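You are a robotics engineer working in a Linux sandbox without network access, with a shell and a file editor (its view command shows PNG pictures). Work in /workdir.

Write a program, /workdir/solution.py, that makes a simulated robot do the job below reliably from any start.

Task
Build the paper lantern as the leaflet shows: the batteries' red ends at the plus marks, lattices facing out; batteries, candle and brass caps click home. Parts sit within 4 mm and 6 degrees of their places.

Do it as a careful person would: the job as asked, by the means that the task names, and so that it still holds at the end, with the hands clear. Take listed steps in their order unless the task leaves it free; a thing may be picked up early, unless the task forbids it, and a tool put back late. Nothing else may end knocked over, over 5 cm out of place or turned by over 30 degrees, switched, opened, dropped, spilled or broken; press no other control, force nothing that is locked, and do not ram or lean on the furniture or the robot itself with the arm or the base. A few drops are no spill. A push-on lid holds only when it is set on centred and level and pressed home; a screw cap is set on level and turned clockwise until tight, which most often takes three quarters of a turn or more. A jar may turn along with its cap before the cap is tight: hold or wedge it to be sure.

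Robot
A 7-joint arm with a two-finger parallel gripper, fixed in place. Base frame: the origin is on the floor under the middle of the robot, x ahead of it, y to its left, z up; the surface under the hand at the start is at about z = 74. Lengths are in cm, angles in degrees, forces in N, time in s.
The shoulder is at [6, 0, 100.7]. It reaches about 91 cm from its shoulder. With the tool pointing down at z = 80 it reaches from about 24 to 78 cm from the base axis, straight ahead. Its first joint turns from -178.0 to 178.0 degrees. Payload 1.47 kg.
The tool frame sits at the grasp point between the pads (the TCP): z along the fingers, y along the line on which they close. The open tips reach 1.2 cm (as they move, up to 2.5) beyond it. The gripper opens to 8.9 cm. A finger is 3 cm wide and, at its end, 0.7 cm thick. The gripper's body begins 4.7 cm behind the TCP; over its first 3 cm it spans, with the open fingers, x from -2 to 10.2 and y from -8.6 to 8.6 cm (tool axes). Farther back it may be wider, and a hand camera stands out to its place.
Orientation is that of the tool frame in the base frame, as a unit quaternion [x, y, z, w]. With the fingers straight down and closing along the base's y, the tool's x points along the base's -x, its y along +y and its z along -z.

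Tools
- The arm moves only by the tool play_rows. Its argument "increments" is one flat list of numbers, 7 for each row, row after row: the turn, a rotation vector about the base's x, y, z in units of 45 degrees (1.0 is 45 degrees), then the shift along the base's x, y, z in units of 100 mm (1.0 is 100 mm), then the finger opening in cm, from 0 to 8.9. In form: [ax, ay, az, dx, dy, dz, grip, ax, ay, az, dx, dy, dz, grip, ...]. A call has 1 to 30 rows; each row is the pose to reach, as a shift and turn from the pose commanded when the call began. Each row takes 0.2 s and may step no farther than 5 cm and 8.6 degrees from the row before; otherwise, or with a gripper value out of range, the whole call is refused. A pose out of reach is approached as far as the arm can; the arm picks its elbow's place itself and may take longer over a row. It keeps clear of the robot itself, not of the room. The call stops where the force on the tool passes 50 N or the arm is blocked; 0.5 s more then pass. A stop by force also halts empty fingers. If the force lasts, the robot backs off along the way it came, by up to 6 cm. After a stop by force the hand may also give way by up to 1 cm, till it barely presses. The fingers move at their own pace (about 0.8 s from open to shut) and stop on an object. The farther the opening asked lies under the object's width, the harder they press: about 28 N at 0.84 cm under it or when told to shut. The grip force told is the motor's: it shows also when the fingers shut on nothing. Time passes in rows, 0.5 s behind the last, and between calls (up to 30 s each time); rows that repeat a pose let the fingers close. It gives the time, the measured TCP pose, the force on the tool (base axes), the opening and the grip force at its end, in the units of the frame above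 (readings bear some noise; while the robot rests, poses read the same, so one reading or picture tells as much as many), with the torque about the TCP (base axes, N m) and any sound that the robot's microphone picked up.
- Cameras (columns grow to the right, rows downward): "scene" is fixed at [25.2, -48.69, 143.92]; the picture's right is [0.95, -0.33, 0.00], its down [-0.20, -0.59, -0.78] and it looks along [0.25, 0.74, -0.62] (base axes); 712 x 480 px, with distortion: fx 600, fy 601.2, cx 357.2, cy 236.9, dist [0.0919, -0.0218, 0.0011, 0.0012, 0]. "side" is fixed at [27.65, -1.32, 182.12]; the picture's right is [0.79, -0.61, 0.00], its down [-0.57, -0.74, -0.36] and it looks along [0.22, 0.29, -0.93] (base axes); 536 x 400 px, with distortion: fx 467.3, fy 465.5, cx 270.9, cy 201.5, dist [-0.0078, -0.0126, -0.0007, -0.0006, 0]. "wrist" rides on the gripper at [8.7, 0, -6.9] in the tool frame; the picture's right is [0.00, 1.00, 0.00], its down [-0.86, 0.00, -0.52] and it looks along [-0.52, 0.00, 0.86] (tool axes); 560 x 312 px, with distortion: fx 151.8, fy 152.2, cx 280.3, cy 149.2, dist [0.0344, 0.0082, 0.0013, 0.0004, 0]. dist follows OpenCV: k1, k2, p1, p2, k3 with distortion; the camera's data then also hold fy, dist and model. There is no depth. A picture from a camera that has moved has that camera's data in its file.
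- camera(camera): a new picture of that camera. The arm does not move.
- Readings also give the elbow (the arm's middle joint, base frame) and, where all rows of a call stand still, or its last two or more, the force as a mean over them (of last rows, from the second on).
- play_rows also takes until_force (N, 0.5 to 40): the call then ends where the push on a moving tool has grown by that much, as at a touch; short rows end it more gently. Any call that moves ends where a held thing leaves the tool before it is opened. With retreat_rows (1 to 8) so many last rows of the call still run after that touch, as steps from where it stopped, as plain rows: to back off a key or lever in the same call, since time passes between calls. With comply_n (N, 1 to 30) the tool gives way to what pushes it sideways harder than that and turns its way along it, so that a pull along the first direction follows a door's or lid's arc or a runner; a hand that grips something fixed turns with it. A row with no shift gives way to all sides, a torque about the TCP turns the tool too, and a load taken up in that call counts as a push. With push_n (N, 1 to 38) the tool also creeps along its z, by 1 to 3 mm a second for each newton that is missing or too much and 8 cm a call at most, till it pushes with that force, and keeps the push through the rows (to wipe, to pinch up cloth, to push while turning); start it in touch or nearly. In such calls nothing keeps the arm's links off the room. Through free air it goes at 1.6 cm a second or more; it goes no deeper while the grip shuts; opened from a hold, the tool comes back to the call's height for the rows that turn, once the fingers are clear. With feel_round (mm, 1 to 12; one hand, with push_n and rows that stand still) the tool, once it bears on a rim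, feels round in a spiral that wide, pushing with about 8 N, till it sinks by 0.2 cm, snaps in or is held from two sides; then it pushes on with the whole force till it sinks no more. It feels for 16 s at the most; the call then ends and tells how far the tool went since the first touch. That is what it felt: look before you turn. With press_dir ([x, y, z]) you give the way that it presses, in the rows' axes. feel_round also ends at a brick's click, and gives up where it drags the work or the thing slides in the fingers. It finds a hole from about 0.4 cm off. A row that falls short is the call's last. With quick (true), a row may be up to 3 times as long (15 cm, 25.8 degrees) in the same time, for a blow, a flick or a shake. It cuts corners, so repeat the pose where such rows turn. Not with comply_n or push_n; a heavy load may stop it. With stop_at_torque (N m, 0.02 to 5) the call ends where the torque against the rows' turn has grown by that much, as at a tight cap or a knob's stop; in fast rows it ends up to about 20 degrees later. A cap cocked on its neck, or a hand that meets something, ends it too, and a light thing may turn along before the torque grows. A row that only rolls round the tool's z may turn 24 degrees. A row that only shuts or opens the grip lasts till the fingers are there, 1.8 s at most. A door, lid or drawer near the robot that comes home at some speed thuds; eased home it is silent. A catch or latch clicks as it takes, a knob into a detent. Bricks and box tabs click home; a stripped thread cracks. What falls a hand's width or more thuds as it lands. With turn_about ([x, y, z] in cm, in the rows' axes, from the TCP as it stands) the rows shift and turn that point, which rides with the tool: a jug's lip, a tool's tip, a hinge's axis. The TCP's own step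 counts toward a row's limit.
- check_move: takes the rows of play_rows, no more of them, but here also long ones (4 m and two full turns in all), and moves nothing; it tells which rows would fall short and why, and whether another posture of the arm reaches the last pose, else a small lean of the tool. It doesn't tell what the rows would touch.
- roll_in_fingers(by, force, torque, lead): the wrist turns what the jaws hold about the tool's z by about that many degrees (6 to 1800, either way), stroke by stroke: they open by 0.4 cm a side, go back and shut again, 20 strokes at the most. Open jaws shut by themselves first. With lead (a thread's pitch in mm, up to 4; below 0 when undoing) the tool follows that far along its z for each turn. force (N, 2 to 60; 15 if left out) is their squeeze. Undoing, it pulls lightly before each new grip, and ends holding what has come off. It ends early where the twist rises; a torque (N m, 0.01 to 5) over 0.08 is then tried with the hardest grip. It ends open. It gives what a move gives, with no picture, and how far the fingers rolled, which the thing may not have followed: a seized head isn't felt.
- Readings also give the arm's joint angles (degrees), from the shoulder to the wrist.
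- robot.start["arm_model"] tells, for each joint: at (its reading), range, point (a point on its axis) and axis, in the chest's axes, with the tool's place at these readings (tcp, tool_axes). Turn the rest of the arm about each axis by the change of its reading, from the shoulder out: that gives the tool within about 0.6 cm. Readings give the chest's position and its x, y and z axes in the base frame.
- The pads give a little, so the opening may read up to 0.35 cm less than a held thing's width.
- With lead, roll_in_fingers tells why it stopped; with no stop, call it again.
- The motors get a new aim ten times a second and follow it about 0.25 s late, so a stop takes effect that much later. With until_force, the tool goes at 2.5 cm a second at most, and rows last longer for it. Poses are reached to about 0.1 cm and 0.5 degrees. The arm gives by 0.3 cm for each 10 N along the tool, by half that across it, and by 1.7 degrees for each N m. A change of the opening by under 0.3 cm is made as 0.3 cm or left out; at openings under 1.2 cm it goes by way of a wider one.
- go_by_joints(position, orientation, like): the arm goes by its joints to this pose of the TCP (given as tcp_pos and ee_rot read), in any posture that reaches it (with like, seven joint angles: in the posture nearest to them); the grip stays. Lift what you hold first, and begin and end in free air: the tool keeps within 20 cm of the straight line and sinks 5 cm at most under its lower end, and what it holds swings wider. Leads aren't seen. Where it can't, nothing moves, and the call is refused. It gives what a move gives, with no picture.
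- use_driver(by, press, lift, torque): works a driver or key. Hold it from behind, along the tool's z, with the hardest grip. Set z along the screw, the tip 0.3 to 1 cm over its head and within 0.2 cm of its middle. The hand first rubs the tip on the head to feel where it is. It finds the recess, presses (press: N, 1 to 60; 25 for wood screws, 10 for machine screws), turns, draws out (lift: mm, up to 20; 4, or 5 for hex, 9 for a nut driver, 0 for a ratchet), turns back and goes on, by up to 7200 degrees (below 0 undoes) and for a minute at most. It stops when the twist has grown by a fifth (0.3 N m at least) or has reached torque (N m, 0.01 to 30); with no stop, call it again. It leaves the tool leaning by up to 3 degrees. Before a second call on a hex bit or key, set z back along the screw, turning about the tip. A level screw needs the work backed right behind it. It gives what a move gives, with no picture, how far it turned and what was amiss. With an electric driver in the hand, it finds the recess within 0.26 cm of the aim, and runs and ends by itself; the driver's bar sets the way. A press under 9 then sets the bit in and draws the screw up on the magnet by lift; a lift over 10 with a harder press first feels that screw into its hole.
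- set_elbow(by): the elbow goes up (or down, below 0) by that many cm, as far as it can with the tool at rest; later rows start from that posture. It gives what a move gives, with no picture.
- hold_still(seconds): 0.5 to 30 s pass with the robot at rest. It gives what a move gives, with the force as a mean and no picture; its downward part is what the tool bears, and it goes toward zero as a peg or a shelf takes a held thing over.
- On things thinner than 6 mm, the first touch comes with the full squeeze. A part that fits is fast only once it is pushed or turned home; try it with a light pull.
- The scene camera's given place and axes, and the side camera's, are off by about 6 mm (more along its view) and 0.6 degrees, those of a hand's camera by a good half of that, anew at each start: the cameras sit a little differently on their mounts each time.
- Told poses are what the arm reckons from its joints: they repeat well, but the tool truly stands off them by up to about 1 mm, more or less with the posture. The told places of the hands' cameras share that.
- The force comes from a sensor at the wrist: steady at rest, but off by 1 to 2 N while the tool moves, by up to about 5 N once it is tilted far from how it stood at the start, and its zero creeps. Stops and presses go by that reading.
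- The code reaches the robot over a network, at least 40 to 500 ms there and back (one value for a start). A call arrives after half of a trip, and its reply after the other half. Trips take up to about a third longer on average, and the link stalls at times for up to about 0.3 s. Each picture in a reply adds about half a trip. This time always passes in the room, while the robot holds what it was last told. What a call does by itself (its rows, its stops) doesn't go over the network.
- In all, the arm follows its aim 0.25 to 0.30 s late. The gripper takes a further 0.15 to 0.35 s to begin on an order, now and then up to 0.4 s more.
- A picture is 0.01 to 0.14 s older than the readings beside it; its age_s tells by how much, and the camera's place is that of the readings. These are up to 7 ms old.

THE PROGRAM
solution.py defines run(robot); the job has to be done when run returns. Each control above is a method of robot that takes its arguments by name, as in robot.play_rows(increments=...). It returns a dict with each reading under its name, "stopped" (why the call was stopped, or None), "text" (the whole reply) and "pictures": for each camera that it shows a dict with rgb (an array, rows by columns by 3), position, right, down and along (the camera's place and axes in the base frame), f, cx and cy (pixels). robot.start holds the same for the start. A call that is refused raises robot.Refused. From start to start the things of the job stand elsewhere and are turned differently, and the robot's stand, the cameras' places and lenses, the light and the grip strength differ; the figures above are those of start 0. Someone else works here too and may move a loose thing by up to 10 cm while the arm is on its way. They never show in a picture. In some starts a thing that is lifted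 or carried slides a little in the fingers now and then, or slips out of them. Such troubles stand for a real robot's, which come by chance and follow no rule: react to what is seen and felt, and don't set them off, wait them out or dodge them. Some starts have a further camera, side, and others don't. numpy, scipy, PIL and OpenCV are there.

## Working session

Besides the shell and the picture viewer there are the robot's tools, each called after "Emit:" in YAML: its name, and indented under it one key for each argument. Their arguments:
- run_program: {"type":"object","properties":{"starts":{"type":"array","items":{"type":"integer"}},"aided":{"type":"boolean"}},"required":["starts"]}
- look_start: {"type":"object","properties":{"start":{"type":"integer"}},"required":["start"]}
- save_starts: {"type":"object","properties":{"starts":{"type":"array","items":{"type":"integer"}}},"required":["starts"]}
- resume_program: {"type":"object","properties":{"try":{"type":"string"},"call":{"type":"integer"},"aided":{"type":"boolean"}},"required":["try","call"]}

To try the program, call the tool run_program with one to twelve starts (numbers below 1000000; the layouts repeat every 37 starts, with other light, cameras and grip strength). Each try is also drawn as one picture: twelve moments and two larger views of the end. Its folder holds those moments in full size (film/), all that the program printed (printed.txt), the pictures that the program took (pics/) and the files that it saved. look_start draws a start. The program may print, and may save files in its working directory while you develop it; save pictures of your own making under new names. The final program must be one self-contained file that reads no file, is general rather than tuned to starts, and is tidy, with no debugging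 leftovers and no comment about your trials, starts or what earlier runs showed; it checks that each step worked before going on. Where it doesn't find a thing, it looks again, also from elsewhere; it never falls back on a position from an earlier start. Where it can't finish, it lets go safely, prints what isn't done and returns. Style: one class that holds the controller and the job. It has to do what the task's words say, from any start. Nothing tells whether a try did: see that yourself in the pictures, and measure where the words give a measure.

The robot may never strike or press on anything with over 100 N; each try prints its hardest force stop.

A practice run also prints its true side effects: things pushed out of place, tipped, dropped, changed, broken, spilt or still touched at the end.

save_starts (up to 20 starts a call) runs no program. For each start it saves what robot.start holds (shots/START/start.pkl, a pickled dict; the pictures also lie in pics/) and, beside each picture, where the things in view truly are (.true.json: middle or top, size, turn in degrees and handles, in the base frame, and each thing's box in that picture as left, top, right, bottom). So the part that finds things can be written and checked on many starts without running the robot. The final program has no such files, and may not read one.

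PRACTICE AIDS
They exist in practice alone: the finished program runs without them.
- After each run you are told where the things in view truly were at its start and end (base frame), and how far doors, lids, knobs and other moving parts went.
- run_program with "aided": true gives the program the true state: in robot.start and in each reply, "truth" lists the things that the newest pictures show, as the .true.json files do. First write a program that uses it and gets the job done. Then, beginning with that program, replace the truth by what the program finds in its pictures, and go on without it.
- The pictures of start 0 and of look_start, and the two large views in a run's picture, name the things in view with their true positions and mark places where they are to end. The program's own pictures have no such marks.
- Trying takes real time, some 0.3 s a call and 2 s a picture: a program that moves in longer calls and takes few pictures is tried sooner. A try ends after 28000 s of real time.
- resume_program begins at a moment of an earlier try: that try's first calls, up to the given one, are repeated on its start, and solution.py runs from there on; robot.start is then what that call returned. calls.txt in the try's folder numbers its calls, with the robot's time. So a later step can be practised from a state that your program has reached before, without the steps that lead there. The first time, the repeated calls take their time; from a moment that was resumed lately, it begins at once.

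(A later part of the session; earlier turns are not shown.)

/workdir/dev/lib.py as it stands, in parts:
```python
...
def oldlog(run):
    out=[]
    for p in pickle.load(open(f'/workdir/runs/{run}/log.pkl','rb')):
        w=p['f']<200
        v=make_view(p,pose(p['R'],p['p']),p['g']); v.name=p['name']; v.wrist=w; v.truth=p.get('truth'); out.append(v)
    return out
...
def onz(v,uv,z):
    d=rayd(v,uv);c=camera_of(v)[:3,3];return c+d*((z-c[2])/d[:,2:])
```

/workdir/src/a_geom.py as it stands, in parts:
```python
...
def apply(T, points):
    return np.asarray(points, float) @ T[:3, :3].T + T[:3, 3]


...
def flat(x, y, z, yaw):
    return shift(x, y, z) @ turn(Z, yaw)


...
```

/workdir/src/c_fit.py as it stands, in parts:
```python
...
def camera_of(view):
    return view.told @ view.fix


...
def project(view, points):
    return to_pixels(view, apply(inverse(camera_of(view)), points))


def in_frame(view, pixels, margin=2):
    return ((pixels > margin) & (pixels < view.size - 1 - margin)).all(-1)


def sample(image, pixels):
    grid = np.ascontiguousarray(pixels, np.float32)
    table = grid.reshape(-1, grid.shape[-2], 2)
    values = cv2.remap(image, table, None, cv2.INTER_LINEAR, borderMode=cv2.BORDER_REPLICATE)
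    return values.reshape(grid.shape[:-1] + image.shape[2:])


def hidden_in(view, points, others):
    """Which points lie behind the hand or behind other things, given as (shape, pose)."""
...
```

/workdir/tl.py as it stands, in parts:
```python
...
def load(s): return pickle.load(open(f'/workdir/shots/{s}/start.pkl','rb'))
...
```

View /workdir/v/t1.png

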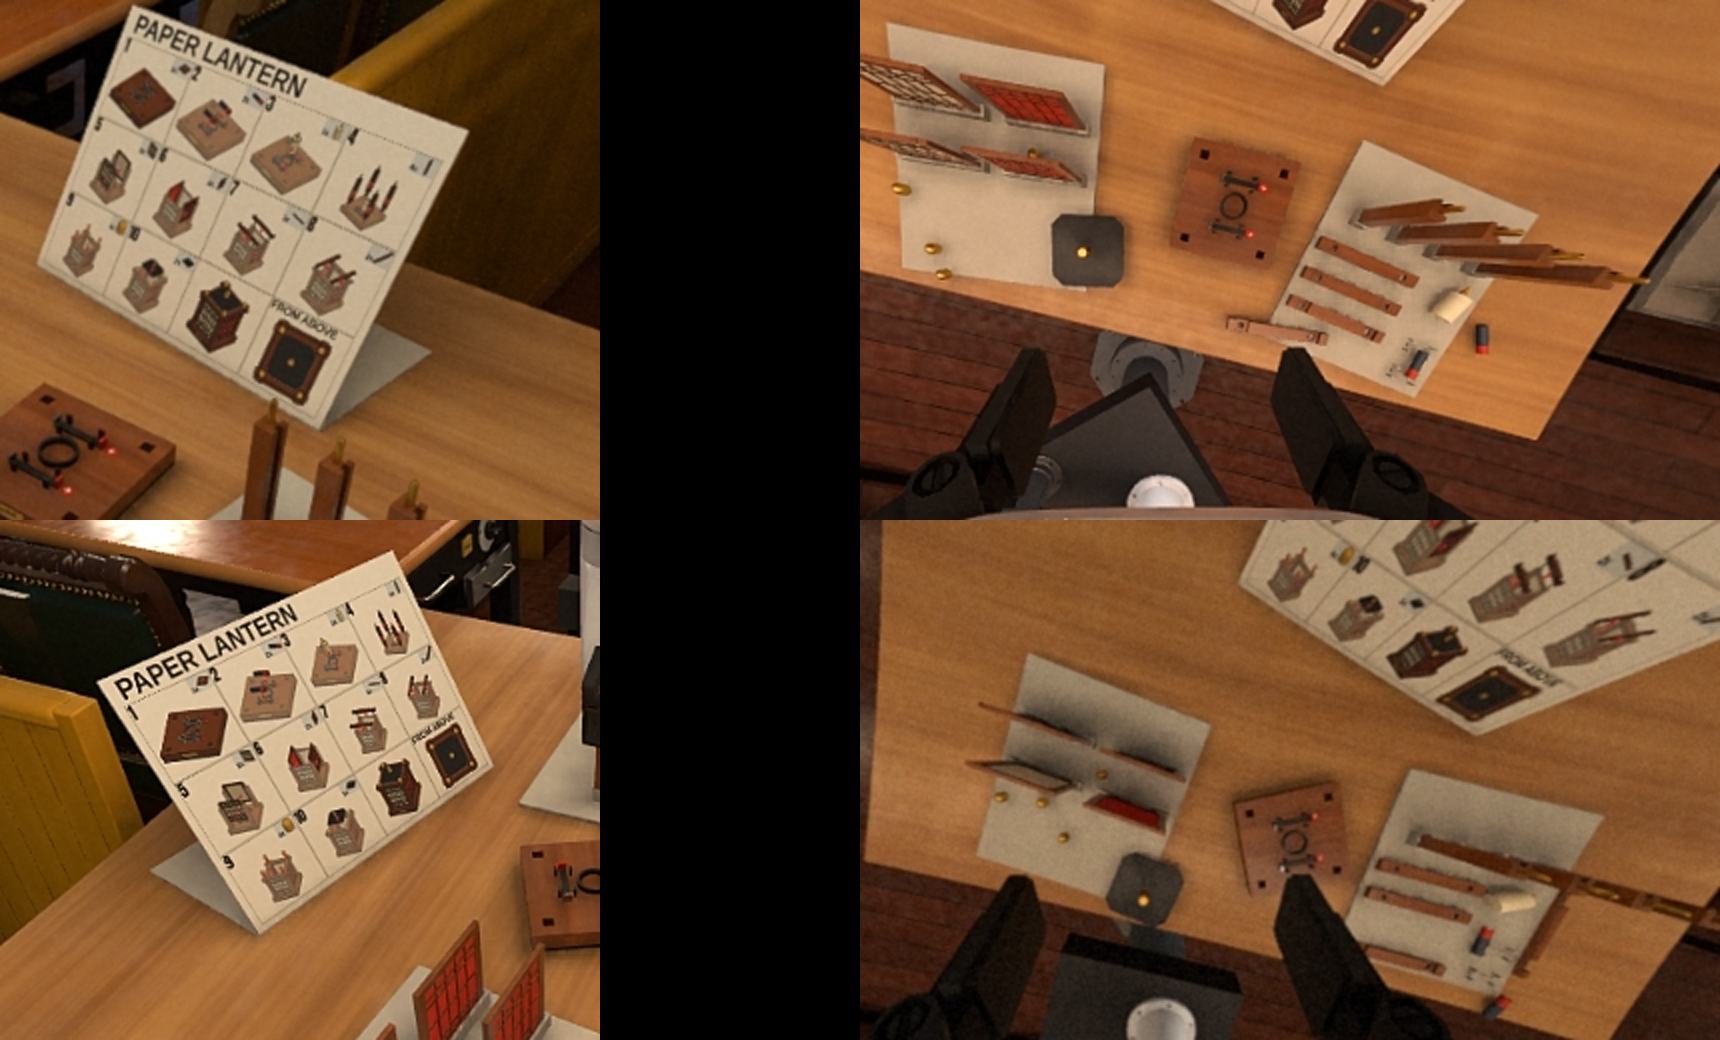

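```bash
cd /workdir; cat > dev/t7.py <<'E'
exec(open('/workdir/dev/lib.py').read())
cal=pickle.load(open('dev/cal7.pkl','rb'))
rng=np.random.default_rng(0); D={}
refs=[]
for s in cal:
    vs=oldlog(f'007_start{s}'); tr=vs[0].truth
    def tp(k): return [t for t in tr if k in t['name']]
    others=[(POST,flat(*t['centre'][:2],76.8,t['yaw'])) for t in tp('post')]+[(PANEL,flat(*t['centre'][:2],74.8,t['yaw'])) for t in tp('panel')]
    pts={}
    t=tp('plinth')[-1]; T=flat(*t['centre'][:2],76.8,t['yaw']); P=rng.uniform(-7,7,(200,3))*[1,1,0]; P=P[(abs(P[:,:2]).max(1)>4.8)&(abs(P[:,:2]).min(1)<4.8)]
    pts['plinth']=apply(T,P) if s!=22 else np.zeros((0,3))
    pts['rail']=np.vstack([apply(flat(*t['centre'],t['yaw']),rng.uniform(-1,1,(15,3))*[4,.4,0]+[0,0,.6]) for t in tp('rail')])
    t=tp('roof')[0]; a=rng.uniform(0,7,40); pts['roof']=np.c_[4*np.cos(a),4*np.sin(a),0*a]+[*t['centre'][:2],76]
    pts['bat+']=np.vstack([apply(flat(*t['centre'],t['yaw']),[[1.7,0,.2]]) for t in tp('batt')])
    pts['bat-']=np.vstack([apply(flat(*t['centre'],t['yaw']),[[-1,0,.2]]) for t in tp('batt')])
    c=np.mean([t['centre'] for t in tp('post')],0); F=flat(c[0],c[1],74.8,tp('post')[0]['yaw'])
    c=np.mean([t['centre'] for t in tp('panel')],0); G=flat(c[0],c[1],74.8,tp('panel')[0]['yaw'])
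    pts['mat']=np.vstack([apply(F,rng.uniform(-1,1,(30,3))*[13,3,0]+[0,6,0]),apply(G,rng.uniform(-1,1,(30,3))*[6,6,0]+[-6,-13,0]),apply(G,rng.uniform(-1,1,(20,3))*[13,2,0])])
    pts['table']=np.vstack([apply(F,rng.uniform(-1,1,(40,3))*[3,12,0]+[19,-4,-.8]),apply(G,rng.uniform(-1,1,(40,3))*[3,12,0]+[-19,-4,-.8]),apply(G,rng.uniform(-1,1,(20,3))*[1,5,0]+[16,4,-.8])])
    for v in vs:
        v.fix=cal[s]
        L=np.log(cv2.GaussianBlur(v.rgb,(0,0),.7)+8); f=np.dstack([L[...,0]-L[...,1],L[...,1]-L[...,2],L.mean(2)])
        top=f[:170:2,::2].reshape(-1,3); bright=top[top[:,2]>np.percentile(top[:,2],90)-.6]
        pale=bright[bright[:,0]+bright[:,1]<.65]; tab=bright[bright[:,0]+bright[:,1]>.8]
        ref=np.r_[np.median(pale,0)[:2] if len(pale)>300 else (.19,.25),np.median(tab[:,2])]; refs.append((s,*ref,len(pale),len(tab)))
        for k,P in pts.items():
            if not len(P): continue
            px=project(v,P); ok=in_frame(v,px)&~hidden_in(v,P,others)&(np.linalg.norm(P-camera_of(v)[:3,3],axis=1)<60)
            if ok.any(): D.setdefault(k,[]).append(sample(f,px[ok][None])[0]-ref)
refs=np.array(refs)
for s in cal: r=refs[refs[:,0]==s]; print(s,r[:,1:4].mean(0),r[:,1:4].std(0),r[:,4:].min(0))
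for k in D:
    x=np.vstack(D[k]); print(k,len(x),*[np.percentile(x[:,i],(5,50,95)) for i in range(3)])
W=np.vstack(D['plinth']+D['rail']); Tb=np.vstack(D['table'])
Xs=np.c_[np.vstack([W,Tb]),np.ones(len(W)+len(Tb))]; y=np.r_[np.ones(len(W)),np.zeros(len(Tb))]; w=np.zeros(4)
for _ in range(20):
    p=1/(1+np.exp(-Xs@w)); w+=np.linalg.solve(Xs.T@(Xs*(p*(1-p))[:,None])+.3*np.eye(4),Xs.T@(y-p)-.3*w)
print(w,np.mean((Xs@w>0)==y))
for k in D: x=np.vstack(D[k]); print(k,np.percentile(x@w[:3]+w[3],(5,25,50,75,95)))
E
python dev/t7.py
```

```text
3 [0.21 0.25 4.47] [0.   0.   0.09] [1070. 5899.]
7 [0.2  0.23 4.67] [0.01 0.   0.05] [1842. 6052.]
8 [0.16 0.2  4.54] [0.01 0.01 0.06] [2255. 6112.]
11 [0.19 0.25 4.59] [0.01 0.01 0.06] [2890. 4708.]
15 [0.18 0.23 4.54] [0.01 0.01 0.08] [2357. 6531.]
17 [0.18 0.24 4.52] [0.02 0.01 0.05] [1372. 7970.]
19 [0.17 0.21 4.67] [0.01 0.01 0.04] [ 239. 5912.]
22 [0.19 0.24 4.6 ] [0.   0.   0.04] [1376. 5492.]
26 [0.17 0.23 4.76] [0.03 0.   0.06] [1230. 6588.]
29 [0.16 0.22 4.53] [0.01 0.01 0.08] [2753. 5749.]
31 [0.15 0.2  4.54] [0.01 0.03 0.04] [2010. 5119.]
33 [0.2  0.24 4.65] [0.01 0.01 0.06] [ 584. 5505.]
plinth 7442 [0.22 0.39 0.47] [0.07 0.25 0.42] [-0.51 -0.3   0.09]
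roof 3012 [-0.02 -0.    0.03] [-0.09 -0.07 -0.03] [-0.79 -0.54 -0.23]
mat 4011 [-0.02 -0.    0.04] [-0.02 -0.    0.02] [-0.1   0.34  0.5 ]
table 3511 [0.2  0.27 0.31] [0.25 0.38 0.44] [-0.23 -0.01  0.25]
rail 3707 [0.23 0.39 0.46] [0.09 0.27 0.43] [-0.42 -0.21  0.17]
bat+ 91 [0.66 0.92 1.18] [-0.    0.11  0.26] [-0.63 -0.29 -0.05]
bat- 87 [-0.18 -0.11 -0.01] [-0.24 -0.18 -0.1 ] [-0.67 -0.45 -0.23]
[ 39.41 -29.5   -2.41  -3.07] 0.9958390177353342
plinth [2.8  4.27 5.09 5.77 6.67]
roof [-1.54 -0.42  0.14  0.74  1.61]
mat [-5.18 -4.56 -4.14 -3.13 -1.38]
table [-5.24 -3.98 -3.3  -2.63 -1.55]
rail [2.05 3.8  4.59 5.16 5.83]
bat+ [21.12 26.34 29.6  34.28 38.42]
bat- [-2.77 -1.65 -1.07 -0.48  1.47]
```

```bash
cd /workdir; cat > dev/t8.py <<'E'
exec(open('/workdir/dev/lib.py').read())
cal=pickle.load(open('dev/cal7.pkl','rb'))
for s,k,xy,z in ((26,'post',(8.3,-10.3),74.8),(22,'post',(2.1,-15.7),74.8),(3,'post',(9.4,-8.1),74.8),(22,'panel',(-9.4,-9.8),74.8),(22,'panel',(-15.6,-13.6),74.8),(3,'panel',(-3.2,-8),74.8)):
    vs=oldlog(f'007_start{s}'); tr=vs[0].truth
    tp=[t for t in tr if k in t['name']]
    c=np.mean([t['centre'] for t in tp],0); F=flat(c[0],c[1],74.8,tp[0]['yaw'])
    for v in vs: v.fix=cal[s]
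    v0=vs[3 if k=='post' else 9]; p=onz(v0,project(v0,apply(F,[[*xy,0]])),76.5 if k=='post' else 75.6)
    out=[]
    for v in vs:
        L=np.log(cv2.GaussianBlur(v.rgb,(0,0),.7)+8); f=np.dstack([L[...,0]-L[...,1],L[...,1]-L[...,2],L.mean(2)])
        top=f[:170:2,::2].reshape(-1,3); bright=top[top[:,2]>np.percentile(top[:,2],90)-.6]
        pale=bright[bright[:,0]+bright[:,1]<.65]; tab=bright[bright[:,0]+bright[:,1]>.8]
        ref=np.r_[np.median(pale,0)[:2] if len(pale)>300 else (.19,.25),np.median(tab[:,2])]
        px=project(v,p)
        if in_frame(v,px)[0] and px[0,1]<175: out.append(sample(f,px[None])[0,0]-ref)
    print(s,k,*out)
E
python dev/t8.py; python - <<'E'
import pickle
for s in (0,1,2,3,8):
    d=pickle.load(open(f'/workdir/shots/{s}/start.pkl','rb')); print(d['chest position'],d['chest axes'],d['tcp_pos'],d['joint angles']); 
print(d.keys()); print(d['arm_model'])
E
```

```text
26 post [-0.02  0.06  0.56] [-0.04  0.06  0.6 ] [0.02 0.07 0.53] [-0.02  0.07  0.58]
22 post [0.01 0.08 0.57] [0.01 0.08 0.61] [0.02 0.09 0.56] [0.01 0.08 0.62]
3 post [0.05 0.12 0.42] [0.03 0.1  0.23] [0.05 0.13 0.35] [0.19 0.34 0.2 ] [0.02 0.08 0.41]
22 panel [0.12 0.45 0.2 ] [ 0.19  0.69 -0.11] [ 0.2   0.85 -0.13] [ 0.21  0.86 -0.16] [ 0.24  0.99 -0.26]
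22 panel [ 0.24  0.82 -0.27] [ 0.25  0.94 -0.37] [ 0.27  1.1  -0.46] [ 0.21  0.84 -0.16]
3 panel [0.18 0.51 0.12] [0.17 0.69 0.05] [0.17 0.6  0.22] [0.19 0.71 0.13]
[-0.01, 0.0, 100.71] [[1.0, 0.0004, 0.0], [-0.0004, 1.0, 0.0], [0.0, 0.0, 1.0]] [15.51, 45.12, 107.28] [77.5, -3.5, 0.5, 103.5, 0.1, 80.0, -102.0]
[0.01, 0.01, 100.68] [[1.0, 0.0004, 0.0], [-0.0004, 1.0, 0.0], [0.0, 0.0, 1.0]] [32.81, 14.76, 109.42] [53.5, -35.2, -17.0, 125.8, -9.7, 88.2, -140.2]
[0.01, 0.0, 100.71] [[1.0, -0.0002, 0.0], [0.0002, 1.0, 0.0], [0.0, 0.0, 1.0]] [37.52, 11.26, 107.5] [67.1, -36.0, -34.0, 124.7, -19.2, 86.5, -140.3]
[0.02, -0.01, 100.69] [[1.0, 0.0004, 0.0], [-0.0004, 1.0, 0.0], [0.0, 0.0, 1.0]] [39.11, -2.29, 107.83] [52.1, -40.3, -38.4, 124.1, -23.8, 89.5, -159.2]
[0.02, 0.01, 100.71] [[1.0, -0.0002, 0.0], [0.0002, 1.0, 0.0], [0.0, 0.0, 1.0]] [38.01, -9.29, 107.96] [-90.9, -51.5, 45.8, 122.1, 34.5, 97.6, 126.9]
dict_keys(['stopped', 'text', 'time', 'tcp_pos', 'ee_rot', 'ft_force', 'ft_torque', 'grip_width', 'finger_force', 'joint angles', 'elbow', 'chest position', 'chest axes', 'pictures', 'arm_model'])
{'at': [-90.9, -51.54, 45.8, 122.11, 34.49, 97.58, 126.91], 'range': [[-175.0, 175.0], [-116.0, 118.0], [-175.0, 175.0], [-3.0, 181.0], [-175.0, 175.0], [-95.0, 178.0], [-175.0, 175.0]], 'point': [[6.0, 0.0, 0.0], [6.0, 0.0, 0.0], [6.36, 22.94, 18.23], [10.09, 20.6, 21.09], [33.47, -3.25, 31.94], [33.47, -3.25, 31.94], [38.03, -9.33, 22.24]], 'axis': [[0.0, 0.0, 1.0], [0.9999, -0.0157, 0.0], [0.0123, 0.7829, 0.622], [0.7041, 0.4349, -0.5613], [0.5949, -0.793, 0.1318], [0.7999, 0.6001, -0.0001], [-0.0001, 0.0001, -1.0]], 'slides': [False, False, False, False, False, False, False], 'tcp': [38.02, -9.33, 7.26], 'tool_axes': [[-1.0, 0.0005, 0.0001], [0.0005, 1.0, 0.0001], [-0.0001, 0.0001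, -1.0]]}
```

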